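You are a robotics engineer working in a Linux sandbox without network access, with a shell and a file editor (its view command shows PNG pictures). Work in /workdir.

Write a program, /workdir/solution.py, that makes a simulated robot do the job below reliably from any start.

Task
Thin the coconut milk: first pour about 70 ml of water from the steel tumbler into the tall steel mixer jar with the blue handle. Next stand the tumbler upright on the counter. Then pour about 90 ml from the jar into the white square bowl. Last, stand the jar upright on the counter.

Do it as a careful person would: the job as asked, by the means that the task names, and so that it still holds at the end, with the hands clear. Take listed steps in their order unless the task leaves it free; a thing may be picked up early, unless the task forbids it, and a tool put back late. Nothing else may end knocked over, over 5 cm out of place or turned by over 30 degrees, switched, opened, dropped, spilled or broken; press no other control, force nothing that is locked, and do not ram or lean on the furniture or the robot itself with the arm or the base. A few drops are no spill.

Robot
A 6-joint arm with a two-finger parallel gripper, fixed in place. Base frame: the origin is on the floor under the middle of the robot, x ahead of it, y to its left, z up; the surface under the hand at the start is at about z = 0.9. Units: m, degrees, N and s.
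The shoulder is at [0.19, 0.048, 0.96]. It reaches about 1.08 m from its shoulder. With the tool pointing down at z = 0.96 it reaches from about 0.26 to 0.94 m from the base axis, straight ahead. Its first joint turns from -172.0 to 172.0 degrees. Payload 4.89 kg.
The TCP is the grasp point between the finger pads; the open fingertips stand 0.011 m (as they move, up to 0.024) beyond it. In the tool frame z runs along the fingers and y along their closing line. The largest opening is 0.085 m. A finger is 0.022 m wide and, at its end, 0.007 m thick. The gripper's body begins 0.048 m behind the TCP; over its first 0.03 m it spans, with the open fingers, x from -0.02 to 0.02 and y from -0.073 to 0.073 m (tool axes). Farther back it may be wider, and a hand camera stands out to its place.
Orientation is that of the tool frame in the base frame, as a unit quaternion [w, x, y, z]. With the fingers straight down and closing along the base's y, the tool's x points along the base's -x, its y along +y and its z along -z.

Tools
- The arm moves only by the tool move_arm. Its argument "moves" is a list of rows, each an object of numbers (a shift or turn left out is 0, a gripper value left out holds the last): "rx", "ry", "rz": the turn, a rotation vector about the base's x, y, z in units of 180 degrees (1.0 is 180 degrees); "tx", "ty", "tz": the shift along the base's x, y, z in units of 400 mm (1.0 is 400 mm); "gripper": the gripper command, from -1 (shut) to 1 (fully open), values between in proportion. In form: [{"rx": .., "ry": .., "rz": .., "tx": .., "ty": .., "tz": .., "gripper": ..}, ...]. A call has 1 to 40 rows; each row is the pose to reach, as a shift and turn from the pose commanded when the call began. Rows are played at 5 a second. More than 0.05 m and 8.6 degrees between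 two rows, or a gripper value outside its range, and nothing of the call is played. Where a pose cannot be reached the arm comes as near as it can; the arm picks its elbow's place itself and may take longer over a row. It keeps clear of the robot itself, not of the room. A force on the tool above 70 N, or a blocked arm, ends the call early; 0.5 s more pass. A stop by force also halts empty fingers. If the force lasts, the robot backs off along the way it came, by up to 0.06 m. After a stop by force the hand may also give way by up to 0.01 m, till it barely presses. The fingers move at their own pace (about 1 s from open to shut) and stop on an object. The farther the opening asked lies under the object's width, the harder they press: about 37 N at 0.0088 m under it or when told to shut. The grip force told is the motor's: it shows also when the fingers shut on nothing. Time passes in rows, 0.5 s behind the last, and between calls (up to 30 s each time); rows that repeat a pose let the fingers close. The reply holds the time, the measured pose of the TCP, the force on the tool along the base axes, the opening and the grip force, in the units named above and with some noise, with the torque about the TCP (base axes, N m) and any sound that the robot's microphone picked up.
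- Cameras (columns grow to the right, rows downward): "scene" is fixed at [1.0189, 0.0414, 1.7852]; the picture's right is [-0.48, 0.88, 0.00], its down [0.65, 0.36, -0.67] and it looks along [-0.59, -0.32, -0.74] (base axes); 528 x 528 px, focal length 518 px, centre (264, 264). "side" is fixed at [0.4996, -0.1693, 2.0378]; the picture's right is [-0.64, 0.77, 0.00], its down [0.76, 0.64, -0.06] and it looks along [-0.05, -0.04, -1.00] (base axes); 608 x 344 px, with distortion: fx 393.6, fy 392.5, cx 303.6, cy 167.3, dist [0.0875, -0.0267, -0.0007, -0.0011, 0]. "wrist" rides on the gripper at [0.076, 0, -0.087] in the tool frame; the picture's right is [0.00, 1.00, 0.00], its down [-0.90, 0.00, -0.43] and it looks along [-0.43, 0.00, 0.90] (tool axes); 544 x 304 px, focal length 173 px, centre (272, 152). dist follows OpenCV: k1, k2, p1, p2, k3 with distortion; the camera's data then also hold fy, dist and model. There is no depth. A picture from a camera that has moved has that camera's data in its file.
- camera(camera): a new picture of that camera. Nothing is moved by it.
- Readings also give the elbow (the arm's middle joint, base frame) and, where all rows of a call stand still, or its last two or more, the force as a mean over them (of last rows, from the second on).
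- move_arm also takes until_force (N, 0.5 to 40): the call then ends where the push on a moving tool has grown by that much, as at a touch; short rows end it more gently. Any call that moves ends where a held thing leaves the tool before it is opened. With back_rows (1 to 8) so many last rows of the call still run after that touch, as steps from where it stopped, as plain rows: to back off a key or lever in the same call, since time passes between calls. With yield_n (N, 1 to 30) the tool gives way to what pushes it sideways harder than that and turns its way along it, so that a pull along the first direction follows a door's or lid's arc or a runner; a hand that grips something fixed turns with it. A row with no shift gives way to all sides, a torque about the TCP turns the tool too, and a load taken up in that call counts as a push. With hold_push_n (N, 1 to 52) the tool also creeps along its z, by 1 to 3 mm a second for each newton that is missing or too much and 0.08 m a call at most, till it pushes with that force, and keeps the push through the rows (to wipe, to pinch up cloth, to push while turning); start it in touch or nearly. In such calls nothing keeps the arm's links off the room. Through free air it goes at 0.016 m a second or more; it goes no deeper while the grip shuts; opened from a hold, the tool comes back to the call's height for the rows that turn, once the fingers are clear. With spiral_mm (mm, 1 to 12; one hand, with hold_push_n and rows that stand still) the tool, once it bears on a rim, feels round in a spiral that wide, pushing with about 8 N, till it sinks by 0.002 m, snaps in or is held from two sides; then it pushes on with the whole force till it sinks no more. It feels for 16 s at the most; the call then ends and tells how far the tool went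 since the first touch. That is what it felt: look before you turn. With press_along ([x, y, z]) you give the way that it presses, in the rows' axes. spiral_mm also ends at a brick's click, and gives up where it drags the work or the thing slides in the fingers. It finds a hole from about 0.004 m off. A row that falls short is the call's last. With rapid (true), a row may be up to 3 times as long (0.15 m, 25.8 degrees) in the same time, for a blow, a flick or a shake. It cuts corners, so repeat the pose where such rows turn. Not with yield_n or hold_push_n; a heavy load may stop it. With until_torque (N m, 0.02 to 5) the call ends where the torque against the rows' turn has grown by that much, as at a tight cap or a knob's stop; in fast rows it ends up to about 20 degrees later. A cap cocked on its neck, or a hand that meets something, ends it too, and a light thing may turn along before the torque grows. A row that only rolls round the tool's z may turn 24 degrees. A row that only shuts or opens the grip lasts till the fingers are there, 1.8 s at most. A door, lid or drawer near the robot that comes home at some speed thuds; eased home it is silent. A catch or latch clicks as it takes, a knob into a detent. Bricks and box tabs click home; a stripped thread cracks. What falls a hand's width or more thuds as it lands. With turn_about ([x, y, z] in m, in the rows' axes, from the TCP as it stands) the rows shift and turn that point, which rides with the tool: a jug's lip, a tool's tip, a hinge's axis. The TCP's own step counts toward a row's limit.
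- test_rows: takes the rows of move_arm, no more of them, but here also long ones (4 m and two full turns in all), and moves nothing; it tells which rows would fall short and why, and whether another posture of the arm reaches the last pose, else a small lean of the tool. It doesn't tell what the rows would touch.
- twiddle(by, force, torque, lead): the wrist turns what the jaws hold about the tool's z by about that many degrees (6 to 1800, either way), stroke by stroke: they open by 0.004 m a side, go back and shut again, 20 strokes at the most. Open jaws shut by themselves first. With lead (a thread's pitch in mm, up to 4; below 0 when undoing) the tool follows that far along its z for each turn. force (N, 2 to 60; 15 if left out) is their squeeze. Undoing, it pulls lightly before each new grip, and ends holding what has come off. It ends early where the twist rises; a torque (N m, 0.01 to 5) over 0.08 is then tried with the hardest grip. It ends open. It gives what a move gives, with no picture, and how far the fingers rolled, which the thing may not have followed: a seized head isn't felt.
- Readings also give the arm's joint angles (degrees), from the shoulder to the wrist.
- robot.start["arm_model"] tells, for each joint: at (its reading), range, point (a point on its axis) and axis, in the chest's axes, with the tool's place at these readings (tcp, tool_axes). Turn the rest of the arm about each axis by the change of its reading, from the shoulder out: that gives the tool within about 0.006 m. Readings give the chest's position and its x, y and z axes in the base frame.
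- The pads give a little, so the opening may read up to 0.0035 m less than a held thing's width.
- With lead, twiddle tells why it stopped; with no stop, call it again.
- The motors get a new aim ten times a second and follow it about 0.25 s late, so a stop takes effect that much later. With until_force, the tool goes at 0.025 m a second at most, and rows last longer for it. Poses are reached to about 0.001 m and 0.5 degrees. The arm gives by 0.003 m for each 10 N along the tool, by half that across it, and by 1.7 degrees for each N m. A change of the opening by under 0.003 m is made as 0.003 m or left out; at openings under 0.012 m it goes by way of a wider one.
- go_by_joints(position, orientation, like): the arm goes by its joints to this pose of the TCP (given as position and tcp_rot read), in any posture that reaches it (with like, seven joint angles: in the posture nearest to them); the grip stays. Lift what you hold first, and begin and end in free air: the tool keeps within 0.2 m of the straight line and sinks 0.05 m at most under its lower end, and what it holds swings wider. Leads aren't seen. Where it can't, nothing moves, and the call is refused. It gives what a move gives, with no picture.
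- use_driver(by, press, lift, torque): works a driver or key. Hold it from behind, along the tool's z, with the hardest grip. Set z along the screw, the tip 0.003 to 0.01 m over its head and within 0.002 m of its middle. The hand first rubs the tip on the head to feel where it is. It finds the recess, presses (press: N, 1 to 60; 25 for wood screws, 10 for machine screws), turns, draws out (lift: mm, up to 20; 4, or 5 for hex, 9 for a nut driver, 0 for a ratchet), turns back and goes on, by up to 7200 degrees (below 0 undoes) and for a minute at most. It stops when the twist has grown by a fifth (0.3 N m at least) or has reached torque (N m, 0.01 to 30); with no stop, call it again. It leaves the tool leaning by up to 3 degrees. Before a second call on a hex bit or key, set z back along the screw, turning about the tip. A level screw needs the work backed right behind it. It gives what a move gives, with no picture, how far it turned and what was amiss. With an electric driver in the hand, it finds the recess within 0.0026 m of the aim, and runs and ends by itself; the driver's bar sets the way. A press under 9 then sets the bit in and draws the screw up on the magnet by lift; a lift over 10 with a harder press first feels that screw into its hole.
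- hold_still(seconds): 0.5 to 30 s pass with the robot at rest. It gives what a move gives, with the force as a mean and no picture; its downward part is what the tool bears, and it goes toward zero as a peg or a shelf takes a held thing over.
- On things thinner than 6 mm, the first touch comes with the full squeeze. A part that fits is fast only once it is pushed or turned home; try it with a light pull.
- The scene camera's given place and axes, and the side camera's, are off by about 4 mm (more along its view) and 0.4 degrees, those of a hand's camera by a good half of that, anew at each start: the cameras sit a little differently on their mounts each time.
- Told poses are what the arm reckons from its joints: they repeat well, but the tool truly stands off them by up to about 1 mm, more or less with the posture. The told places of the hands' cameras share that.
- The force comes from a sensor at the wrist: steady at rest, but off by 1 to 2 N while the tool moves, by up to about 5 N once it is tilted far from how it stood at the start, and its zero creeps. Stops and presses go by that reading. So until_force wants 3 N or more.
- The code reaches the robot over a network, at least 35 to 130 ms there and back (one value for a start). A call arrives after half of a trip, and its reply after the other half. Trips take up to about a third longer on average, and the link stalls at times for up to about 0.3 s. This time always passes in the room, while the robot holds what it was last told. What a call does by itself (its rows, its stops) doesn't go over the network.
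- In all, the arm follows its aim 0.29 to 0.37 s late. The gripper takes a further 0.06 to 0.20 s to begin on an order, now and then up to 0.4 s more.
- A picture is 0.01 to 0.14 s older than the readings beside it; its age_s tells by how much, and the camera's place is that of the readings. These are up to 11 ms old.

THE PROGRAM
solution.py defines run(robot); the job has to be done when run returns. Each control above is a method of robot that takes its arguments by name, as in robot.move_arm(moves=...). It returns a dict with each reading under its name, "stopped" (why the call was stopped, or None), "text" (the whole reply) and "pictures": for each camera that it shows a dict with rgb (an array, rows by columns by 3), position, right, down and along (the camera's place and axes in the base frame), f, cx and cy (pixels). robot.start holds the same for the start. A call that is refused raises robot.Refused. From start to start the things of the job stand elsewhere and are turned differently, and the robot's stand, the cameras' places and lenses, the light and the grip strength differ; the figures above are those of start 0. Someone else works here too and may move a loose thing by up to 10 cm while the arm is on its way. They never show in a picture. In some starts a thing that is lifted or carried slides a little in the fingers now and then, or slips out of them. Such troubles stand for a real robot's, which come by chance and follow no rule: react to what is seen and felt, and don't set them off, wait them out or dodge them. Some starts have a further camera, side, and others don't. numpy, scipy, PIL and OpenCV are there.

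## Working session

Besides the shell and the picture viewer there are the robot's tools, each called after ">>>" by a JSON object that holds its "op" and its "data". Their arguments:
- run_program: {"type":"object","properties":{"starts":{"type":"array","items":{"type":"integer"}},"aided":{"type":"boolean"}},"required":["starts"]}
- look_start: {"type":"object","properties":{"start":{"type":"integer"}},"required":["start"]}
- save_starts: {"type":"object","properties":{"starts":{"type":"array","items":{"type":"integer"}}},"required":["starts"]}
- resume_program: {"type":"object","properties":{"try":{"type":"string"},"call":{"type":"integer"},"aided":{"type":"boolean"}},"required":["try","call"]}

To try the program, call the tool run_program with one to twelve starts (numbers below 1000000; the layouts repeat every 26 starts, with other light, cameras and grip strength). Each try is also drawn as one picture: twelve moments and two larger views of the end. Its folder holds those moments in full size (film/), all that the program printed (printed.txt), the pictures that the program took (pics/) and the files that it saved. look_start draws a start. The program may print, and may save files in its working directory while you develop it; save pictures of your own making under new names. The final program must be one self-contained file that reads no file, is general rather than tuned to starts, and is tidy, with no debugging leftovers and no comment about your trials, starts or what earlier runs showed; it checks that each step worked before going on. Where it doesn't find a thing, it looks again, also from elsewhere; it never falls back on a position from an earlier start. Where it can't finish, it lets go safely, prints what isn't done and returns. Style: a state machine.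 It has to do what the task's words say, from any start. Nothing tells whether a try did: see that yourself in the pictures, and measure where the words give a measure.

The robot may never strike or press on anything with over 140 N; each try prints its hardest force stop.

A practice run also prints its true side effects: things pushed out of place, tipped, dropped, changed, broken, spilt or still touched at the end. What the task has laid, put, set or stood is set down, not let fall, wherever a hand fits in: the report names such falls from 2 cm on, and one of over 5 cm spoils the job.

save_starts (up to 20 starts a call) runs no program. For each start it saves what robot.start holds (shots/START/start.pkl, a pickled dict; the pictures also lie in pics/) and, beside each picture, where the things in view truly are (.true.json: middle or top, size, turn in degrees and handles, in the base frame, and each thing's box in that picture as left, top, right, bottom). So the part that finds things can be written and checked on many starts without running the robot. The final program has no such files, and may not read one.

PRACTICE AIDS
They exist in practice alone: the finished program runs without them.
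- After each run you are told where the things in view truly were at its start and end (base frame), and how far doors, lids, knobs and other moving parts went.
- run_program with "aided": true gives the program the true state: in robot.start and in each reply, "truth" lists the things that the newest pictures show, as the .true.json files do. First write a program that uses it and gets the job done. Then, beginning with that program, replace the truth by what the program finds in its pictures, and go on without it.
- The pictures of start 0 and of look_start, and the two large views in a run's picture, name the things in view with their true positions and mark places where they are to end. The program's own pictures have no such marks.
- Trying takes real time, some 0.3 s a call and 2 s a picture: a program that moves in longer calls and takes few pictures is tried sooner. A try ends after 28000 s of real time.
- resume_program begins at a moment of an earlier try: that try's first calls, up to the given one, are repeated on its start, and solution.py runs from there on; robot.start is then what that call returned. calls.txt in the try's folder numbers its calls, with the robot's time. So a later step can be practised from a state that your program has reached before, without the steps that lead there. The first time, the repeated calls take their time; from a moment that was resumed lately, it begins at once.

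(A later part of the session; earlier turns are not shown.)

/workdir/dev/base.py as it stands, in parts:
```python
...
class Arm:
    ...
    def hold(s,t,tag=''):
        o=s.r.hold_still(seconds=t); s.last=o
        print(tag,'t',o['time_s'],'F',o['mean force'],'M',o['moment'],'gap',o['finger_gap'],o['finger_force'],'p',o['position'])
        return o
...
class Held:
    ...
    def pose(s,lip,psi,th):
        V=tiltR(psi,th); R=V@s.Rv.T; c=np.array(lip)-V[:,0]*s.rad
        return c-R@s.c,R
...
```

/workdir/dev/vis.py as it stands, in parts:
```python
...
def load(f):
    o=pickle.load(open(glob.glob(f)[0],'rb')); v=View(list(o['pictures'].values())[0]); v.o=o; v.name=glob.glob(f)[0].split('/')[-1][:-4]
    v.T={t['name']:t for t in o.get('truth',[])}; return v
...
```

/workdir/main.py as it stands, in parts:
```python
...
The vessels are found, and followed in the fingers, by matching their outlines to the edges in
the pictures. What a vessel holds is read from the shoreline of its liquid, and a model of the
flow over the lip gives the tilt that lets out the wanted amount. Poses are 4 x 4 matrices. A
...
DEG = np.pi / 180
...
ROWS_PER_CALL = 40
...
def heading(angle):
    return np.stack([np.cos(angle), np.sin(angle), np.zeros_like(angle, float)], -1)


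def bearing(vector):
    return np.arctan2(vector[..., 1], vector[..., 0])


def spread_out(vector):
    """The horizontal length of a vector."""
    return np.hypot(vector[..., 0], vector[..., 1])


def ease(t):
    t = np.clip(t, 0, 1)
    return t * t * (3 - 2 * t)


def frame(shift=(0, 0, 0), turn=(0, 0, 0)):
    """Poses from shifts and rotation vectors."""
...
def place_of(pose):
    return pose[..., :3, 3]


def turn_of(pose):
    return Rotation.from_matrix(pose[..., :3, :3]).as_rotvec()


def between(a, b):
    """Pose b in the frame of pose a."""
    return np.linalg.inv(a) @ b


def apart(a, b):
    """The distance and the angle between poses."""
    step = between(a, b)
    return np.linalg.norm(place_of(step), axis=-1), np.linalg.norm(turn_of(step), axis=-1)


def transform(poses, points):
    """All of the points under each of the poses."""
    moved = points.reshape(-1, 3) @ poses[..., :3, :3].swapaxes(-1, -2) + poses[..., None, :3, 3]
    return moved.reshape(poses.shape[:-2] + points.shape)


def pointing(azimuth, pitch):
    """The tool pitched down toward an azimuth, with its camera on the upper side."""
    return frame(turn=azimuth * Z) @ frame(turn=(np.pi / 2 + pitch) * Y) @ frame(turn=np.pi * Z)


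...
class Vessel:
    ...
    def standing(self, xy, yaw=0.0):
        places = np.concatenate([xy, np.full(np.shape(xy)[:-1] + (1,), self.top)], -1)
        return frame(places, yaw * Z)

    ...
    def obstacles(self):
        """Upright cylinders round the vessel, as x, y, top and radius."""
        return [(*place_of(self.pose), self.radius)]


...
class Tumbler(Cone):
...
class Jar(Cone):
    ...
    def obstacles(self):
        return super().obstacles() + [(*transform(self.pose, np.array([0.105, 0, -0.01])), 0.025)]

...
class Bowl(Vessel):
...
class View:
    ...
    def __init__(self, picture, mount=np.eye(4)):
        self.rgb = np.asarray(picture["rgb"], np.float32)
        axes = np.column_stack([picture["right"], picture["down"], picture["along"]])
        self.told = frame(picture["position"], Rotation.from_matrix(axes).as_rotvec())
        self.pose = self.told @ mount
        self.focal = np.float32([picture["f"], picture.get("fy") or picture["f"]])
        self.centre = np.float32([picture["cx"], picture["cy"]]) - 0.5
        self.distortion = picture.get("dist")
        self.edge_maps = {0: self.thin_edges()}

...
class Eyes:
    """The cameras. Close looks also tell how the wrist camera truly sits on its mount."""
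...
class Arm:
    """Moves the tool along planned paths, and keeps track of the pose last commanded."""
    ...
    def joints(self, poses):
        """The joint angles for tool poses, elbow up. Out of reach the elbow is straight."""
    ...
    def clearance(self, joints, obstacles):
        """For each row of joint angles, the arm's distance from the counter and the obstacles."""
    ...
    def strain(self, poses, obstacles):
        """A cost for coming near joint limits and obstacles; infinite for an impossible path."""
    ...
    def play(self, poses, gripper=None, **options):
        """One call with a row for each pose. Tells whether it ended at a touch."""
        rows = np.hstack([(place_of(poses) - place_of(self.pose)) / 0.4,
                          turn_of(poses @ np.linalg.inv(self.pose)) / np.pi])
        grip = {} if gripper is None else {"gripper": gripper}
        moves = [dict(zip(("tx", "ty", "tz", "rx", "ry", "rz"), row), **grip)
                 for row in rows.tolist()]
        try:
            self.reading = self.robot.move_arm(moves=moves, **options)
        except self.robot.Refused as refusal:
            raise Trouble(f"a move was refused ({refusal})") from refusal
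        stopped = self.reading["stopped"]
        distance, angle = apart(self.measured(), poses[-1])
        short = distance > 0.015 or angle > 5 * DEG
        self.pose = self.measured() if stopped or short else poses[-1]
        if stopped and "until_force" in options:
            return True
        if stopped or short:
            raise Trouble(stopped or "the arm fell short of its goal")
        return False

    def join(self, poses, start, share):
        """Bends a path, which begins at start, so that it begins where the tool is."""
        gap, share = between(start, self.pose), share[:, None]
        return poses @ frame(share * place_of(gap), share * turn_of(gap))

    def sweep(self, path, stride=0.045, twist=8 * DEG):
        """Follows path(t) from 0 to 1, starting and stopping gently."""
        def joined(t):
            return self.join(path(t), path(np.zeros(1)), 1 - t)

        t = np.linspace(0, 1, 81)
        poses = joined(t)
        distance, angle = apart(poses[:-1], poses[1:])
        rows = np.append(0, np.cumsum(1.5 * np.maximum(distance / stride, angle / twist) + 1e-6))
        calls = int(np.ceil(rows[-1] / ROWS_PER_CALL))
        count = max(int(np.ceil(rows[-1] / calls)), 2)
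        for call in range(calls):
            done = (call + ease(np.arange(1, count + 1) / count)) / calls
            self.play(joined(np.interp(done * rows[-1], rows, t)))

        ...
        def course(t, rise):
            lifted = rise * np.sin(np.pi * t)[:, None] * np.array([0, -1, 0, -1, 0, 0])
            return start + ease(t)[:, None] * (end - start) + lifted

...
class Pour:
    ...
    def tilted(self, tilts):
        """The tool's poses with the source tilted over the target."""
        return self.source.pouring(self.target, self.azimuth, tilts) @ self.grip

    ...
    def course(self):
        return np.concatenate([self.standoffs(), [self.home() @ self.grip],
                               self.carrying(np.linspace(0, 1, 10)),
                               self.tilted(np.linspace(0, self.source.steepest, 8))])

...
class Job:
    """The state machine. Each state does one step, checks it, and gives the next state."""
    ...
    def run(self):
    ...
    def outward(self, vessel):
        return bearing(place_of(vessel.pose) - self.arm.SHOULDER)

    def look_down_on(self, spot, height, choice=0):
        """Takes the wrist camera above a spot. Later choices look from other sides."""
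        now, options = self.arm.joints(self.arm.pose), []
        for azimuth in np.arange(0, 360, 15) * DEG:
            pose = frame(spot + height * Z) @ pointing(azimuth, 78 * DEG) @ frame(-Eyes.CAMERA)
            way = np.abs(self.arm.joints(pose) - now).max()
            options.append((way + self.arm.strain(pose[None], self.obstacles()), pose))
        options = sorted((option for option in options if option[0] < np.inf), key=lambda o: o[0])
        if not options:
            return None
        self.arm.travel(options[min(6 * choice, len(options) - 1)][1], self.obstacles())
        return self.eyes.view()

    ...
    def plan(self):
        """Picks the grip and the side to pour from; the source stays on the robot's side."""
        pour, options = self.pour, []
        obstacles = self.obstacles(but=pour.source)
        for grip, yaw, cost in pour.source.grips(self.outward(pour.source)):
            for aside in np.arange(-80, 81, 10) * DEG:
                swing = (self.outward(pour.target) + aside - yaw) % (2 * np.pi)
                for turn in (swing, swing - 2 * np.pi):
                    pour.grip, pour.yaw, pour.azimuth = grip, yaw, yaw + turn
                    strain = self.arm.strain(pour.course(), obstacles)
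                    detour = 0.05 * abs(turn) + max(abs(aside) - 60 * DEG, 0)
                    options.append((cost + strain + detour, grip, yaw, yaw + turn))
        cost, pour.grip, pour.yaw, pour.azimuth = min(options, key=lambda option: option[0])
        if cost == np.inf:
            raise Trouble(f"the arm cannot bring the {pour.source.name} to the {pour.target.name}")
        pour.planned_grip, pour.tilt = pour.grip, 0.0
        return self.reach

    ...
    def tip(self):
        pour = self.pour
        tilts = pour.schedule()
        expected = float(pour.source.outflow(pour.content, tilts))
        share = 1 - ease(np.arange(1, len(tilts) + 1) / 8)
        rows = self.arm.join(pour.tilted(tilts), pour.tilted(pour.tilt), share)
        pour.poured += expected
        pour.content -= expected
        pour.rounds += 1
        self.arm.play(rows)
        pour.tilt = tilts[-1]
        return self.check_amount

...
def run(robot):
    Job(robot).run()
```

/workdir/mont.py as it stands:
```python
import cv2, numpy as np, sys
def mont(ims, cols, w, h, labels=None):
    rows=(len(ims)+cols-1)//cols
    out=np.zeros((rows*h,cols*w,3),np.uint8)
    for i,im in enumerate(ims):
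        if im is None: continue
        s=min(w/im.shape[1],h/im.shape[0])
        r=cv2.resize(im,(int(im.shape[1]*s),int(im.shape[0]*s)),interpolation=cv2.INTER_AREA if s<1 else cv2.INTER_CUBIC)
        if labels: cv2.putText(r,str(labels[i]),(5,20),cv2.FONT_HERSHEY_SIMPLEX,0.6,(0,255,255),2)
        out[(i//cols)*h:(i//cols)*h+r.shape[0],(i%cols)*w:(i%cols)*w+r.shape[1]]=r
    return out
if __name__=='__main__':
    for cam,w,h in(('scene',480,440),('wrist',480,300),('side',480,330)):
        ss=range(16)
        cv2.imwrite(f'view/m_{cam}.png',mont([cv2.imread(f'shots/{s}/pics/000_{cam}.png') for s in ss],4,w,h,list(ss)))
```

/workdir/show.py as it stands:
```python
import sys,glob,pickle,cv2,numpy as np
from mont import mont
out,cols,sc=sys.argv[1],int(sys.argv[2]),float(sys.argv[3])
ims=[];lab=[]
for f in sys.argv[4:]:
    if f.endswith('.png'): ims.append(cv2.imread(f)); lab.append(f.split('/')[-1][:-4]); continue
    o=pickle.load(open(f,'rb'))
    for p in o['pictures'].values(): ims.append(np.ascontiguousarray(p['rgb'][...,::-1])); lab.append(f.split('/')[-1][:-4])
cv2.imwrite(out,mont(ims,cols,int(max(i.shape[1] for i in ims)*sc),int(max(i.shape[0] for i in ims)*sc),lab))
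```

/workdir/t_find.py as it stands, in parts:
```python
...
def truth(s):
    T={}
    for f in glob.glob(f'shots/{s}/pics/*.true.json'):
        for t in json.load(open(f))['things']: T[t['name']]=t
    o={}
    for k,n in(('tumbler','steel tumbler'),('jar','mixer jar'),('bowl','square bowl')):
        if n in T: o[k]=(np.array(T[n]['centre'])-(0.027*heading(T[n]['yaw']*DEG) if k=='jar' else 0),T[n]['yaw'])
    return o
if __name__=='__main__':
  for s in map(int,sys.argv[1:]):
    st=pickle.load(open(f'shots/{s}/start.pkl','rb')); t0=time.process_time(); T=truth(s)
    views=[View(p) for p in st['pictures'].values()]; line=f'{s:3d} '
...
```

```bash
cd /workdir; cat > mock.py <<'EOF'
"""Dry run of the motion logic with cheated eyes."""
import sys,time,pickle,importlib
import main as M
from main import *
class Robot:
    class Refused(Exception): pass
    def __init__(s,start,world):
        s.start=dict(start); s.pose=frame(start['position'],Rotation.from_quat(np.roll(start['tcp_rot'],-1)).as_rotvec())
        s.w=world; s.gap=0.085; s.force=0; s.t=0; s.calls=0; s.held=None; s.log=[]; s.pics=0
    def reading(s,stopped=None):
        q=Rotation.from_matrix(s.pose[:3,:3]).as_quat()
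        return dict(position=list(place_of(s.pose)),tcp_rot=list(np.roll(q,1)),finger_gap=s.gap,finger_force=s.force,stopped=stopped,time_s=s.t,contact_force=[0,0,0],moment=[0,0,0],**{'mean force':[0,0,0]})
    def move_arm(s,moves,**kw):
        assert 1<=len(moves)<=40,len(moves)
        prev=base=s.pose; s.calls+=1
        for m in moves:
            p=frame(turn=np.pi*np.array([m['rx'],m['ry'],m['rz']]))@base; p[:3,3]=place_of(base)+0.4*np.array([m['tx'],m['ty'],m['tz']])
            d,a=apart(prev,p); k=3 if kw.get('rapid') else 1
            if d>0.05*k or a>8.6*DEG*k: raise s.Refused(f'row too long {d} {a/DEG}')
            prev=s.pose=p; s.t+=0.2; s.log.append(p)
            if s.held:
                s.w[s.held]=p@s.rel
                if 'until_force' in kw and s.w[s.held][2,3]<s.top: s.t+=.5; return s.reading('touch')
        g=moves[-1].get('gripper')
        if g is not None:
            s.gap=(g+1)*0.0425; s.force=0; s.held=None; s.t+=1
            if g<-0.9:
                for n,gap in(('tumbler',0.068),('jar',0.004)):
                    if np.linalg.norm(place_of(s.w[n])-place_of(p))<0.08: s.held=n; s.rel=between(p,s.w[n]); s.gap=gap; s.top=s.w[n][2,3]
                s.force=30
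        s.t+=0.5; return s.reading()
    def hold_still(s,seconds): s.t+=seconds+.5; return s.reading()
    def camera(s,camera): s.t+=0.2; s.pics+=1; return {'pictures':{camera:None}}
    def test_rows(s,moves): return {'would fall short':'none'}
def patch(r):
    class V:
        def __init__(s,*a): pass
        def follow(s,v,pose,grip): return 0.8,r.w[v.name]@frame(turn=(bearing((np.linalg.inv(r.w[v.name])@pose)[:3,0]))*Z)
        def shore_support(s,v,pose,am): 
            p=r.job.pour; c=p.content if (p.content and v is p.source) else dict(tumbler=160,jar=580,bowl=90)[v.name]
            return np.exp(-(am-c)**2/50)
        def __getattr__(s,k): raise AttributeError(k)
    M.View=V
    M.Eyes.search=staticmethod(lambda v,views,area:[(1,frame(np.r_[np.random.randn(2)*0.006,0])@r.w[v.name])])
    def sight(s,v,view):
        d=spread_out(place_of(v.pose)-place_of(r.w[v.name])); v.pose=r.w[v.name].copy(); return d
    M.Eyes.sight=sight; M.Jar.find_handle=lambda s,v:True
def dry(start,world,verbose=False):
    r=Robot(start,world); patch(r); t0=time.process_time(); r.job=job=M.Job(r)
    info=[]
    pl=job.plan
    def plan():
        o=pl(); p=job.pour; info.append('%s az %4.0f turn %4.0f strain %.2f'%(p.source.name,(p.azimuth/DEG+180)%360-180,(p.azimuth-p.yaw)/DEG,job.arm.strain(p.course(),job.obstacles(but=p.source)))); return o
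    plan.__name__='plan'; job.plan=plan
    job.run(); return r,info,time.process_time()-t0
if __name__=='__main__':
    from t_find import truth
    import io,contextlib
    for s in map(int,sys.argv[1:]):
        st=pickle.load(open(f'shots/{s}/start.pkl','rb')); T=truth(s)
        world={v.name:v.standing(T[v.name][0][:2],T[v.name][1]*DEG) for v in (Tumbler(),Jar(),Bowl())}
        f=io.StringIO()
        with contextlib.redirect_stdout(f): r,info,cpu=dry(st,world)
        print(s,'t %.0f calls %d pics %d cpu %.1f'%(r.t,r.calls,r.pics,cpu),info,[l for l in f.getvalue().split('\n') if l.startswith(('Set','Not'))][:3])
EOF
python3 mock.py 0 1 2 3 4 5 6 7 8 9 10 11 12 13 14 15
```

```text
0 t 148 calls 39 pics 47 cpu 0.8 ['tumbler az  -10 turn   12 strain 0.57', 'tumbler az  -10 turn   12 strain 0.57', 'jar az  -81 turn  -41 strain 0.00'] ["Setback in 'reach': a move was refused (row too long 0.03732424064070783 59.56992549881562)."]
1 t 153 calls 39 pics 47 cpu 0.7 ['tumbler az  -10 turn    5 strain 0.33', 'tumbler az  -10 turn    5 strain 0.33', 'jar az  -90 turn  152 strain 0.22'] ["Setback in 'reach': a move was refused (row too long 0.033963354947445394 71.55049096808229)."]
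2 t 125 calls 36 pics 18 cpu 2.1 ['tumbler az   -6 turn    8 strain 0.92', 'tumbler az   -6 turn    8 strain 0.92', 'tumbler az   -6 turn    8 strain 0.92', 'tumbler az   -6 turn    8 strain 0.92', 'tumbler az   -6 turn    8 strain 0.92', 'tumbler az   -6 turn    8 strain 0.92', 'tumbler az   -6 turn    8 strain 0.92', 'tumbler az   -6 turn    8 strain 0.92', 'tumbler az   -6 turn    8 strain 0.92'] ["Setback in 'reach': a move was refused (row too long 0.03404060885260434 71.34878157622019).", "Setback in 'reach': a move was refused (row too long 0.031607992805249466 71.35221176745368).", "Setback in 'reach': a move was refused (row too long 0.031607992805249424 71.35221176745367)."]
3 t 162 calls 43 pics 49 cpu 1.0 ['tumbler az   -8 turn    6 strain 0.36', 'tumbler az   -8 turn    6 strain 0.36', 'tumbler az   -8 turn    6 strain 0.36', 'jar az  -90 turn   30 strain 0.22'] ["Setback in 'reach': a move was refused (row too long 0.0330892565329044 71.42369574295833).", "Setback in 'reach': a move was refused (row too long 0.035299469208643464 68.0065304148969)."]
4 t 140 calls 35 pics 45 cpu 0.5 ['tumbler az  -73 turn   39 strain 0.49', 'jar az  -86 turn  -79 strain 0.19'] []
5 t 159 calls 39 pics 47 cpu 0.8 ['tumbler az   17 turn    9 strain 0.80', 'tumbler az   17 turn    9 strain 0.80', 'jar az  -77 turn  -52 strain 0.00'] ["Setback in 'reach': a move was refused (row too long 0.042213976425136406 59.07327594432606)."]
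6 t 145 calls 39 pics 47 cpu 0.7 ['tumbler az    2 turn   12 strain 0.44', 'tumbler az    2 turn   12 strain 0.44', 'jar az  -56 turn   26 strain 0.59'] ["Setback in 'reach': a move was refused (row too long 0.0715823422089351 66.85874644826102)."]
7 t 136 calls 35 pics 45 cpu 0.5 ['tumbler az   17 turn   -9 strain 0.75', 'jar az  -81 turn   54 strain 0.00'] []
8 t 152 calls 39 pics 47 cpu 0.7 ['tumbler az   -2 turn   21 strain 0.56', 'tumbler az   -2 turn   21 strain 0.56', 'jar az  -86 turn   14 strain 0.19'] ["Setback in 'reach': a move was refused (row too long 0.03545363856392737 67.07792923499419)."]
9 t 150 calls 39 pics 47 cpu 0.8 ['tumbler az   -8 turn   24 strain 0.31', 'tumbler az   -8 turn   24 strain 0.31', 'jar az  -81 turn  -40 strain 0.00'] ["Setback in 'reach': a move was refused (row too long 0.035700734441651 65.27065688235454)."]
10 t 144 calls 39 pics 47 cpu 0.7 ['tumbler az   -5 turn    8 strain 0.38', 'tumbler az   -5 turn    8 strain 0.38', 'jar az  -93 turn   83 strain 0.82'] ["Setback in 'reach': a move was refused (row too long 0.03334059461772761 67.83943995348989)."]
11 t 140 calls 39 pics 47 cpu 0.7 ['tumbler az   -9 turn   -1 strain 0.60', 'tumbler az   -9 turn   -1 strain 0.60', 'jar az   53 turn    7 strain 0.24'] ["Setback in 'reach': a move was refused (row too long 0.0336373679674164 62.8013217968641)."]
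12 t 145 calls 39 pics 47 cpu 0.8 ['tumbler az  -16 turn   17 strain 0.61', 'tumbler az  -16 turn   17 strain 0.61', 'jar az  -81 turn   45 strain 0.00'] ["Setback in 'reach': a move was refused (row too long 0.03933354482617868 61.55413344158238)."]
13 t 59 calls 15 pics 39 cpu 0.3 [] ["Setback in 'inspect': the tumbler is nowhere seen standing upright.", "Setback in 'inspect': the tumbler is nowhere seen standing upright.", "Setback in 'inspect': the tumbler is nowhere seen standing upright."]
14 t 137 calls 35 pics 43 cpu 0.5 ['tumbler az  -80 turn   42 strain 0.66', 'jar az  -77 turn  -43 strain 0.00'] []
15 t 151 calls 39 pics 47 cpu 0.7 ['tumbler az  -18 turn   -0 strain 0.51', 'tumbler az  -18 turn   -0 strain 0.51', 'jar az  -86 turn   25 strain 0.19'] ["Setback in 'reach': a move was refused (row too long 0.0377746440223183 61.540968053244484)."]
```

```bash
cd /workdir; python3 - <<'EOF'
s=open('main.py').read()
def rep(a,b):
    global s
    assert s.count(a)==1,(s.count(a),a)
    s=s.replace(a,b)
rep('''    def join(self, poses, start, share):
        """Bends a path, which begins at start, so that it begins where the tool is."""
        gap, share = between(start, self.pose), share[:, None]
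        return poses @ frame(share * place_of(gap), share * turn_of(gap))

    def sweep(self, path, stride=0.045, twist=8 * DEG):
        """Follows path(t) from 0 to 1, starting and stopping gently."""
        def joined(t):
            return self.join(path(t), path(np.zeros(1)), 1 - t)
''','''    def sweep(self, path, stride=0.045, twist=8 * DEG):
        """Merges into path(t) and follows it from 0 to 1, starting and stopping gently."""
        gap = between(path(np.zeros(1)), self.pose)

        def joined(t):
            return path(t) @ shares_of(gap, 1 - t)
''')
rep('''def transform(poses, points):''','''def shares_of(step, shares):
    """Parts of a step from one pose to another."""
    return frame(shares[:, None] * place_of(step), shares[:, None] * turn_of(step))


def transform(poses, points):''')
rep('''        share = 1 - ease(np.arange(1, len(tilts) + 1) / 8)
        rows = self.arm.join(pour.tilted(tilts), pour.tilted(pour.tilt), share)
''','''        gap = between(pour.tilted(pour.tilt), self.arm.pose)
        rows = pour.tilted(tilts) @ shares_of(gap, 1 - ease(np.arange(1, len(tilts) + 1) / 8))
''')
rep('''        calls = int(np.ceil(rows[-1] / ROWS_PER_CALL))''','''        calls = int(np.ceil(max(rows[-1] / ROWS_PER_CALL, angle.sum() / (170 * DEG))))''')
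rep('''        for azimuth in np.arange(0, 360, 15) * DEG:
            pose = frame(spot + height * Z) @ pointing(azimuth, 78 * DEG) @ frame(-Eyes.CAMERA)
            way = np.abs(self.arm.joints(pose) - now).max()
            options.append((way + self.arm.strain(pose[None], self.obstacles()), pose))
''','''        for azimuth, slant in itertools.product(np.arange(0, 360, 15) * DEG, (0, 20 * DEG)):
            camera = spot + height * (Z - np.tan(slant) * heading(azimuth))
            pose = frame(camera) @ pointing(azimuth, 78 * DEG - slant) @ frame(-Eyes.CAMERA)
            way = np.abs(self.arm.joints(pose) - now).max()
            options.append((way + 6 * slant + self.arm.strain(pose[None], self.obstacles()), pose))
''')
rep('''        """Picks the grip and the side to pour from; the source stays on the robot's side."""
        pour, options = self.pour, []
        obstacles = self.obstacles(but=pour.source)
''','''        """Picks the grip and the direction of the pour. The source keeps to the open part of the
        counter, which lies toward the robot and the tumbler."""
        pour, options = self.pour, []
        obstacles = self.obstacles(but=pour.source)
        side = np.sign(self.outward(pour.target) - self.outward(self.tumbler))
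''')
rep('''            for aside in np.arange(-80, 81, 10) * DEG:''','''            for aside in side * np.arange(-40, 81, 10) * DEG:''')
open('main.py','w').write(s)
EOF
python3 mock.py 0 1 2 3 4 5 6 7 8 9 10 11 12 13 14 15 26 27 28 29 30 31 32 33 34 35 36 37 38 39 40 41
```

```text
0 t 135 calls 36 pics 45 cpu 0.6 ['tumbler az  -10 turn   12 strain 0.57', 'jar az   49 turn   -1 strain 0.24'] []
1 t 145 calls 36 pics 45 cpu 0.5 ['tumbler az  -10 turn    5 strain 0.33', 'jar az  -50 turn  -78 strain 0.29'] []
2 t 142 calls 36 pics 45 cpu 0.5 ['tumbler az   -6 turn    8 strain 0.92', 'jar az   49 turn   11 strain 0.24'] []
3 t 136 calls 35 pics 45 cpu 0.5 ['tumbler az   -8 turn    6 strain 0.36', 'jar az  -50 turn  -20 strain 0.29'] []
4 t 143 calls 36 pics 45 cpu 0.5 ['tumbler az    7 turn   19 strain 0.78', 'jar az  -46 turn  -39 strain 0.11'] []
5 t 145 calls 36 pics 45 cpu 0.5 ['tumbler az   17 turn    9 strain 0.80', 'jar az   53 turn  -12 strain 0.24'] []
6 t 147 calls 36 pics 45 cpu 0.4 ['tumbler az    2 turn   12 strain 0.44', 'jar az   64 turn  146 strain 1.71'] []
7 t 139 calls 36 pics 45 cpu 0.5 ['tumbler az   17 turn   -9 strain 0.75', 'jar az   49 turn  -86 strain 0.24'] []
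8 t 143 calls 36 pics 45 cpu 0.5 ['tumbler az   -2 turn   21 strain 0.56', 'jar az  -46 turn  -36 strain 0.11'] []
9 t 140 calls 36 pics 45 cpu 0.5 ['tumbler az   -8 turn   24 strain 0.31', 'jar az   49 turn   90 strain 0.24'] []
10 t 140 calls 36 pics 45 cpu 0.4 ['tumbler az   -5 turn    8 strain 0.38', 'jar az   57 turn  -37 strain 1.76'] []
11 t 136 calls 36 pics 45 cpu 0.5 ['tumbler az   -9 turn   -1 strain 0.60', 'jar az   53 turn    7 strain 0.24'] []
12 t 140 calls 36 pics 45 cpu 0.5 ['tumbler az  -16 turn   17 strain 0.61', 'jar az   49 turn   85 strain 0.24'] []
13 t 151 calls 37 pics 45 cpu 0.4 ['tumbler az  -14 turn    1 strain 0.33', 'jar az   46 turn  -88 strain 1.78'] []
14 t 141 calls 36 pics 43 cpu 0.5 ['tumbler az   20 turn   12 strain 0.72', 'jar az   53 turn   87 strain 0.24'] []
15 t 73 calls 20 pics 23 cpu 0.5 ['tumbler az  -18 turn   -0 strain 0.51'] ["Setback in 'inspect': there is no clear way for the arm.", "Setback in 'inspect': there is no clear way for the arm.", "Setback in 'inspect': there is no clear way for the arm."]
26 t 136 calls 36 pics 43 cpu 0.5 ['tumbler az  -10 turn   12 strain 0.57', 'jar az   49 turn   -1 strain 0.24'] []
27 t 146 calls 36 pics 45 cpu 0.4 ['tumbler az  -10 turn    5 strain 0.33', 'jar az  -50 turn  -78 strain 0.29'] []
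28 t 142 calls 36 pics 45 cpu 0.5 ['tumbler az   -6 turn    8 strain 0.92', 'jar az   49 turn   11 strain 0.24'] []
29 t 178 calls 49 pics 56 cpu 0.6 ['tumbler az   -8 turn    6 strain 0.36', 'jar az  -50 turn  -20 strain 0.29', 'jar az  -50 turn  -20 strain 0.29'] ["Setback in 'aim': the bowl is no longer where it was."]
30 t 135 calls 35 pics 45 cpu 0.5 ['tumbler az    7 turn   19 strain 0.78', 'jar az  -46 turn  -39 strain 0.11'] []
31 t 144 calls 36 pics 45 cpu 0.5 ['tumbler az   17 turn    9 strain 0.80', 'jar az   53 turn  -12 strain 0.24'] []
32 t 140 calls 35 pics 45 cpu 0.4 ['tumbler az    2 turn   12 strain 0.44', 'jar az   64 turn  146 strain 1.71'] []
33 t 140 calls 36 pics 45 cpu 0.5 ['tumbler az   17 turn   -9 strain 0.75', 'jar az   49 turn  -86 strain 0.24'] []
34 t 142 calls 36 pics 45 cpu 0.5 ['tumbler az   -2 turn   21 strain 0.56', 'jar az  -46 turn  -36 strain 0.11'] []
35 t 140 calls 36 pics 45 cpu 0.5 ['tumbler az   -8 turn   24 strain 0.31', 'jar az   49 turn   90 strain 0.24'] []
36 t 141 calls 36 pics 45 cpu 0.4 ['tumbler az   -5 turn    8 strain 0.38', 'jar az   57 turn  -37 strain 1.76'] []
37 t 136 calls 36 pics 45 cpu 0.5 ['tumbler az   -9 turn   -1 strain 0.60', 'jar az   53 turn    7 strain 0.24'] []
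38 t 139 calls 36 pics 45 cpu 0.5 ['tumbler az  -16 turn   17 strain 0.61', 'jar az   49 turn   85 strain 0.24'] []
39 t 152 calls 37 pics 45 cpu 0.4 ['tumbler az  -14 turn    1 strain 0.33', 'jar az   46 turn  -88 strain 1.78'] []
40 t 141 calls 36 pics 43 cpu 0.5 ['tumbler az   20 turn   12 strain 0.72', 'jar az   53 turn   87 strain 0.24'] []
41 t 73 calls 20 pics 23 cpu 0.5 ['tumbler az  -18 turn   -0 strain 0.51'] ["Setback in 'inspect': there is no clear way for the arm.", "Setback in 'inspect': there is no clear way for the arm.", "Setback in 'inspect': there is no clear way for the arm."]
```

```bash
cd /workdir; python3 show.py view/a.png 2 1.6 shots/6/pics/000_s*.png shots/13/pics/000_s*.png; python3 - <<'EOF'
import json,glob
for s in (0,1,6,10,13,15):
    T={}
    for f in glob.glob(f'/workdir/shots/{s}/pics/*.true.json'):
        for t in json.load(open(f))['things']: T[t['name']]=t
    print(s,[(k,v.get('centre')) for k,v in T.items()])
EOF
```

```text
0 [('steel tumbler', [0.487, -0.556, 0.953]), ('mixer jar', [0.43, -0.236, 1.008]), ('black granite counter', None), ('square bowl', [0.741, -0.133, 0.932])]
1 [('steel tumbler', [0.57, -0.71, 0.953]), ('mixer jar', [0.52, -0.414, 1.008]), ('black granite counter', None), ('square bowl', [0.791, -0.133, 0.932])]
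6 [('steel tumbler', [0.581, -0.625, 0.953]), ('mixer jar', [0.627, -0.414, 1.008]), ('black granite counter', None), ('square bowl', [0.841, -0.083, 0.932])]
10 [('steel tumbler', [0.556, -0.673, 0.953]), ('mixer jar', [0.625, -0.401, 1.008]), ('black granite counter', None), ('square bowl', [0.841, -0.183, 0.932])]
13 [('steel tumbler', [0.617, -0.794, 0.953]), ('mixer jar', [0.582, -0.471, 1.008]), ('black granite counter', None), ('square bowl', [0.791, -0.183, 0.932])]
15 [('steel tumbler', [0.465, -0.65, 0.953]), ('mixer jar', [0.438, -0.412, 1.008]), ('black granite counter', None), ('square bowl', [0.791, -0.083, 0.932])]
```

View /workdir/view/a.png

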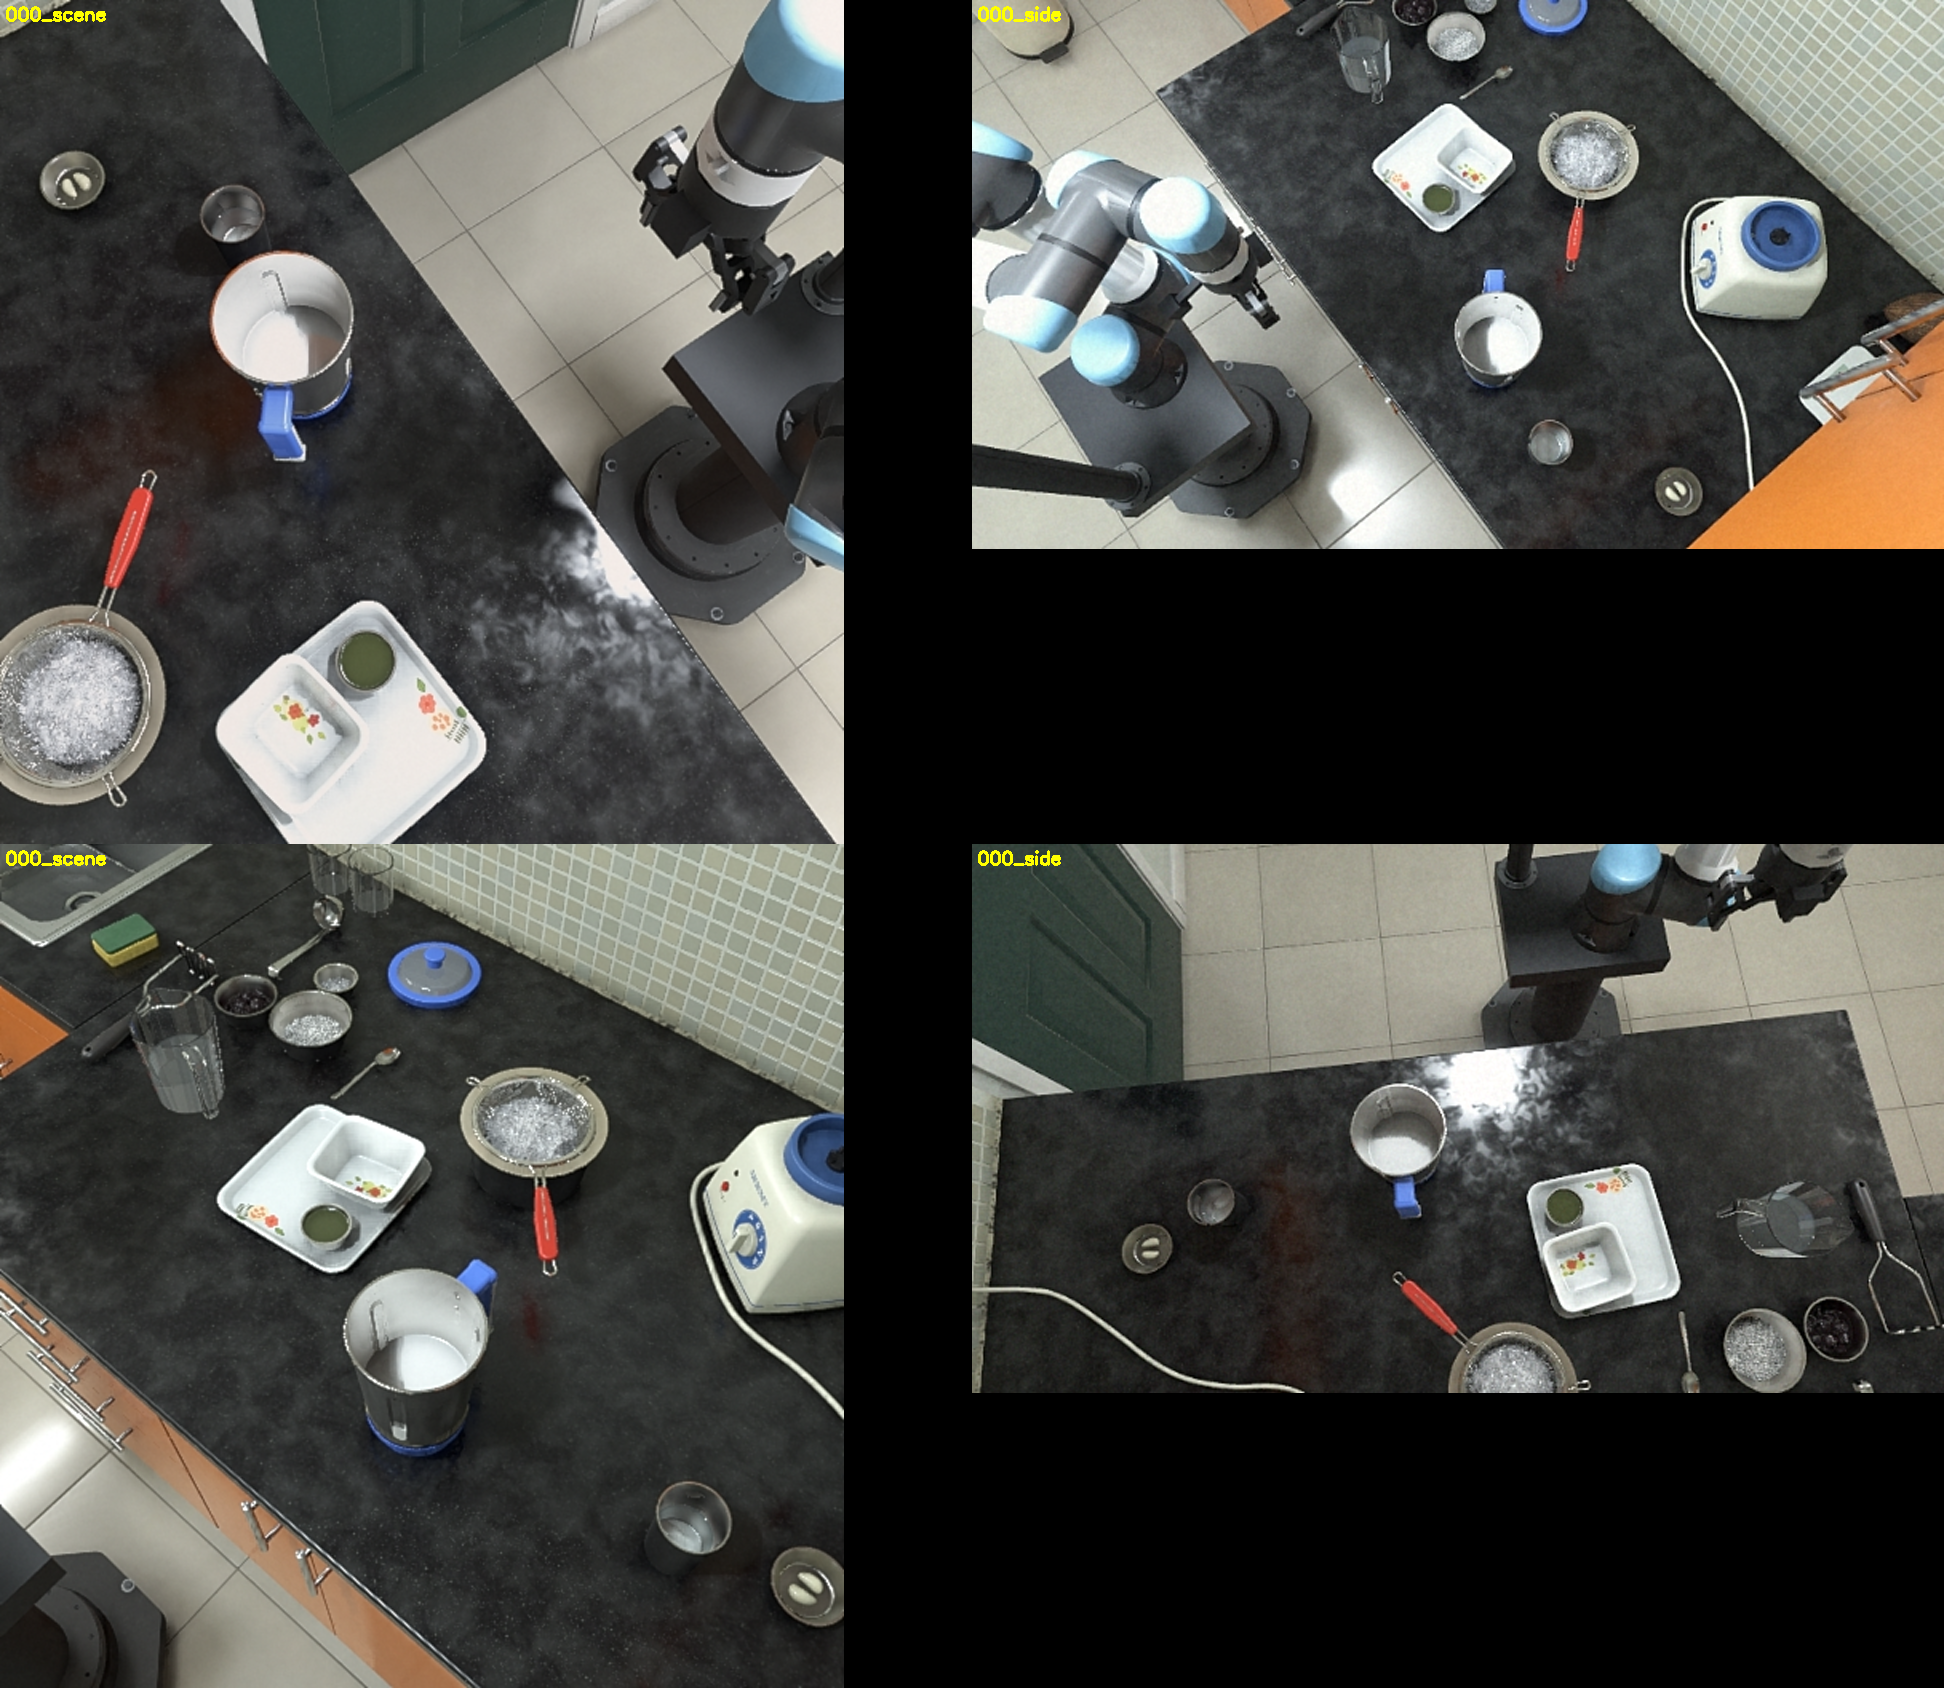

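```bash
cd /workdir; sed -i 's/side \* np.arange(-40, 81, 10)/side * np.arange(-20, 81, 10)/' main.py; cat > t_plan.py <<'EOF'
from mock import *
import io,contextlib
np.set_printoptions(precision=3,suppress=True,linewidth=200)
from t_find import truth
for s in map(int,sys.argv[1:]):
    st=pickle.load(open(f'shots/{s}/start.pkl','rb')); T=truth(s)
    world={v.name:v.standing(T[v.name][0][:2],T[v.name][1]*DEG) for v in (Tumbler(),Jar(),Bowl())}
    otr=M.Arm.travel
    def tr(s,goal,obs):
        print(' travel',(s.joints(s.pose)/DEG).round(),(s.joints(goal)/DEG).round(),s.clearance(s.joints(np.array([s.pose,goal])),obs)); return otr(s,goal,obs)
    M.Arm.travel=tr
    ore=M.Job.reach
    def reach(j):
        q=j.arm.joints(j.pour.course()); print(np.c_[(q/DEG).round(),j.arm.clearance(q,j.obstacles(but=j.pour.source))][::2]); return ore(j)
    M.Job.reach=reach
    r,info,cpu=dry(st,world); print(info)
    M.Arm.travel=otr; M.Job.reach=ore
EOF
python3 t_plan.py 10 15 | head -70
```

```text
 travel [-61. -14.  66.  52.  90. -61.] [-37.  25.  47.  73. 102. -97.] [0.332 0.105]
 travel [-37.  25.  47.  73. 102. -97.] [ -56.   46.   33.   84.  101. -117.] [0.105 0.091]
[[-84.     27.     93.    152.     34.    127.      0.169]
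 [-77.     44.     87.    171.     38.    137.      0.044]
 [-76.     25.     76.    141.     38.    137.      0.161]
 [-74.     19.     85.    144.     38.    137.      0.115]
 [-72.     12.     94.    146.     38.    137.      0.09 ]
 [-70.      6.    101.    148.     38.    138.      0.089]
 [-67.      0.    107.    150.     39.    139.      0.089]
 [-65.     -1.    100.    130.     48.    133.      0.095]
 [-58.      4.     81.    102.     69.    130.      0.099]
 [-51.     15.     67.     84.     88.    134.      0.059]
 [-44.     31.     42.     57.    103.    142.      0.057]]
 travel [ -56.   46.   33.   84.  101. -117.] [-84.  27.  93. 152.  34. 127.] [0.091 0.09 ]
Poured about 70 ml from the tumbler into the jar; the tumbler stands upright.
 travel [-84.  27.  93. 152.  34. 127.] [-29.  33.  62. 101.  80. 121.] [0.09  0.085]
[[-55.     26.     54.     81.     79.    -59.      0.203]
 [-54.     27.     56.     84.     79.    -57.      0.196]
 [-52.     27.     56.     86.     80.    -47.      0.207]
 [-50.     28.     56.     89.     80.    -36.      0.22 ]
 [-47.     28.     55.     90.     82.    -26.      0.236]
 [-45.     29.     54.     92.     83.    -15.      0.225]
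 [-43.     30.     53.     92.     84.     -9.      0.218]
 [-33.     32.     49.     91.    106.     -2.      0.196]
 [-22.     38.     45.     87.    129.      7.      0.152]
 [-14.     47.     41.     75.    149.     21.      0.101]]
 travel [-29.  33.  62. 101.  80. 121.] [-55.  26.  54.  81.  79. -59.] [0.085 0.048]
 travel [-55.  26.  54.  82.  79. -59.] [ -15.   41.   47.   92.  102. -106.] [0.048 0.04 ]
The bowl shows 90 ml.
Poured about 90 ml from the jar into the bowl; the jar stands upright.
['tumbler az   -5 turn    8 strain 0.38', 'jar az   57 turn  -37 strain 1.76']
 travel [-12. -13.  63.  50.  90. -12.] [-52.  25.  44.  62.  99. -51.] [0.418 0.105]
 travel [-52.  25.  44.  62.  99. -51.] [-61.  47.  29.  73. 102. -76.] [0.105 0.071]
[[-92.     18.    105.    150.     32.    121.      0.058]
 [-84.     37.    101.    175.     36.    134.      0.044]
 [-84.     16.     89.    142.     36.    133.      0.111]
 [-85.      9.     97.    143.     36.    133.      0.091]
 [-85.      2.    105.    143.     36.    132.      0.089]
 [-86.     -5.    111.    142.     35.    132.      0.089]
 [-86.    -12.    117.    140.     35.    131.      0.089]
 [-84.    -13.    109.    122.     46.    126.      0.095]
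 [-76.     -7.     92.    100.     68.    126.      0.099]
 [-66.      3.     81.     86.     87.    132.      0.059]
 [-59.     17.     62.     64.    103.    141.      0.057]]
 travel [-61.  47.  29.  73. 102. -76.] [-92.  18. 105. 150.  32. 121.] [0.071 0.058]
Poured about 70 ml from the tumbler into the jar; the tumbler stands upright.
 travel [-92.  18. 105. 150.  32. 121.] [-26.  27.  70.  98.  78.  94.] [0.058 0.074]
Setback in 'inspect': there is no clear way for the arm.
 travel [-92.  18. 105. 150.  32. 121.] [-26.  27.  70.  98.  78.  94.] [0.058 0.074]
Setback in 'inspect': there is no clear way for the arm.
 travel [-92.  18. 105. 150.  32. 121.] [-26.  27.  70.  98.  78.  94.] [0.058 0.074]
Setback in 'inspect': there is no clear way for the arm.
 travel [-92.  18. 105. 150.  32. 121.] [-26.  27.  70.  98.  78.  94.] [0.058 0.074]
Setback in 'inspect': there is no clear way for the arm.
 travel [-92.  18. 105. 150.  32. 121.] [-26.  27.  70.  98.  78.  94.] [0.058 0.074]
Setback in 'inspect': there is no clear way for the arm.
 travel [-92.  18. 105. 150.  32. 121.] [-26.  27.  70.  98.  78.  94.] [0.058 0.074]
Setback in 'inspect': there is no clear way for the arm.
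 travel [-92.  18. 105. 150.  32. 121.] [-26.  27.  70.  98.  78.  94.] [0.058 0.074]
Setback in 'inspect': there is no clear way for the arm.
 travel [-92.  18. 105. 150.  32. 121.] [-26.  27.  70.  98.  78.  94.] [0.058 0.074]
Setback in 'inspect': there is no clear way for the arm.
 travel [-92.  18. 105. 150.  32. 121.] [-26.  27.  70.  98.  78.  94.] [0.058 0.074]
Setback in 'inspect': there is no clear way for the arm.
Not done: 90 ml from the jar into the bowl (about 0 ml are poured).
['tumbler az  -18 turn   -0 strain 0.51']
```

```bash
cd /workdir; cat > ed.py <<'EOF'
class Ed:
    def __init__(s,f='main.py'): s.f=f; s.s=open(f).read()
    def __call__(s,a,b):
        assert s.s.count(a)==1,(s.s.count(a),a); s.s=s.s.replace(a,b)
    def between(s,a,z,b):
        assert s.s.count(a)==1,(s.s.count(a),a); i=s.s.index(a); j=s.s.index(z,i+len(a)); s.s=s.s[:i]+b+s.s[j:]
    def save(s): open(s.f,'w').write(s.s)
EOF
python3 - <<'EOF'
from ed import Ed
rep=Ed()
rep('''            lifted = rise * np.sin(np.pi * t)[:, None] * np.array([0, -1, 0, -1, 0, 0])
            return start + ease(t)[:, None] * (end - start) + lifted
''','''            t = t[:, None]
            lifted = rise * ease(3 * np.minimum(t, 1 - t)) * np.array([0, -1, 0, -1, 0, 0])
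            return start + ease(1.4 * t - 0.2) * (end - start) + lifted
''')
rep.save()
EOF
cat > t_rand.py <<'EOF'
from mock import *
import io,contextlib
rng=np.random.default_rng(int(sys.argv[1])); bad=0; worst=[]
sts=[pickle.load(open(f'shots/{s}/start.pkl','rb')) for s in range(16)]
for i in range(int(sys.argv[2])):
    st=sts[i%16]
    while True:
        T=rng.uniform((0.33,-0.85),(0.68,-0.45)); J=rng.uniform((0.38,-0.52),(0.68,-0.05)); B=np.array([rng.choice([.741,.791,.841]),rng.choice([-.083,-.133,-.183])])
        if np.linalg.norm(T-J)>0.2 and np.linalg.norm(J-B)>0.27: break
    yaw=rng.uniform(-180,180)
    world=dict(tumbler=Tumbler().standing(T,0.),jar=Jar().standing(J,yaw*DEG),bowl=Bowl().standing(B,-79*DEG))
    f=io.StringIO()
    with contextlib.redirect_stdout(f): r,info,cpu=dry(st,world)
    msg=[l for l in f.getvalue().split('\n') if l.startswith(('Set','Not')) and 'aim' not in l]
    st_=max([float(x.split()[-1]) for x in info] or [0])
    if msg or st_>3: bad+=1; print(i,T.round(2),J.round(2),B,round(yaw),info[:2],msg[:1])
print('bad',bad)
EOF
python3 t_rand.py 1 120 & python3 t_rand.py 2 120; wait
```

```text
23 [ 0.66 -0.84] [ 0.42 -0.35] [ 0.741 -0.083] 36 [] ["Setback in 'plan': the arm cannot bring the tumbler to the jar."]
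26 [ 0.64 -0.72] [ 0.39 -0.13] [ 0.841 -0.083] -147 [] ["Setback in 'plan': the arm cannot bring the tumbler to the jar."]
27 [ 0.67 -0.55] [ 0.48 -0.46] [ 0.741 -0.133] -58 [] ["Setback in 'plan': the arm cannot bring the tumbler to the jar."]
28 [ 0.64 -0.68] [ 0.4  -0.08] [ 0.741 -0.133] -138 [] ["Setback in 'plan': the arm cannot bring the tumbler to the jar."]
59 [ 0.5  -0.66] [ 0.64 -0.46] [ 0.791 -0.133] 13 ['tumbler az   32 turn   18 strain 0.91', 'jar az   60 turn  182 strain 7.30'] []
74 [ 0.53 -0.52] [ 0.45 -0.29] [ 0.841 -0.083] 5 ['tumbler az  -17 turn    1 strain 0.46', 'tumbler az  -17 turn    1 strain 0.46'] ["Setback in 'reach': there is no clear way for the arm."]
86 [ 0.47 -0.67] [ 0.66 -0.49] [ 0.741 -0.083] 170 ['tumbler az   41 turn   29 strain 4.56', 'jar az   53 turn   18 strain 0.24'] []
87 [ 0.65 -0.84] [ 0.38 -0.37] [ 0.841 -0.183] 105 [] ["Setback in 'plan': the arm cannot bring the tumbler to the jar."]
109 [ 0.37 -0.62] [ 0.66 -0.51] [ 0.741 -0.183] 166 [] ["Setback in 'plan': the arm cannot bring the tumbler to the jar."]
bad 9
10 [ 0.67 -0.83] [ 0.44 -0.26] [ 0.841 -0.183] -157 [] ["Setback in 'plan': the arm cannot bring the tumbler to the jar."]
21 [ 0.64 -0.47] [ 0.43 -0.45] [ 0.791 -0.133] 35 ['tumbler az -110 turn   -2 strain 9.50', 'jar az   50 turn -120 strain 0.78'] []
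28 [ 0.66 -0.81] [ 0.51 -0.31] [ 0.841 -0.183] -56 ['tumbler az  -15 turn    9 strain 7.30', 'jar az   57 turn  -22 strain 1.76'] []
48 [ 0.39 -0.53] [ 0.68 -0.5 ] [ 0.841 -0.133] 75 [] ["Setback in 'plan': the arm cannot bring the tumbler to the jar."]
55 [ 0.57 -0.46] [ 0.41 -0.31] [ 0.741 -0.183] -80 [] ["Setback in 'plan': the arm cannot bring the tumbler to the jar."]
57 [ 0.65 -0.81] [ 0.43 -0.42] [ 0.741 -0.133] -25 ['tumbler az  -39 turn   -5 strain 3.54', 'tumbler az  -39 turn   -5 strain 3.54'] ["Setback in 'reach': there is no clear way for the arm."]
107 [ 0.48 -0.71] [ 0.45 -0.48] [ 0.841 -0.133] -109 [] ["Setback in 'inspect': there is no clear way for the arm."]
112 [ 0.59 -0.83] [ 0.62 -0.47] [ 0.741 -0.133] -5 ['tumbler az   10 turn   28 strain 1.41'] ["Setback in 'plan': the arm cannot bring the jar to the bowl."]
116 [ 0.68 -0.85] [ 0.52 -0.17] [ 0.841 -0.083] -155 [] ["Setback in 'plan': the arm cannot bring the tumbler to the jar."]
118 [ 0.65 -0.63] [ 0.5  -0.45] [ 0.741 -0.133] -88 ['tumbler az   14 turn   -9 strain 2.33', 'tumbler az   14 turn   -9 strain 2.33'] ["Setback in 'reach': there is no clear way for the arm."]
119 [ 0.63 -0.65] [ 0.39 -0.08] [ 0.791 -0.183] 177 [] ["Setback in 'plan': the arm cannot bring the tumbler to the jar."]
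bad 11
```

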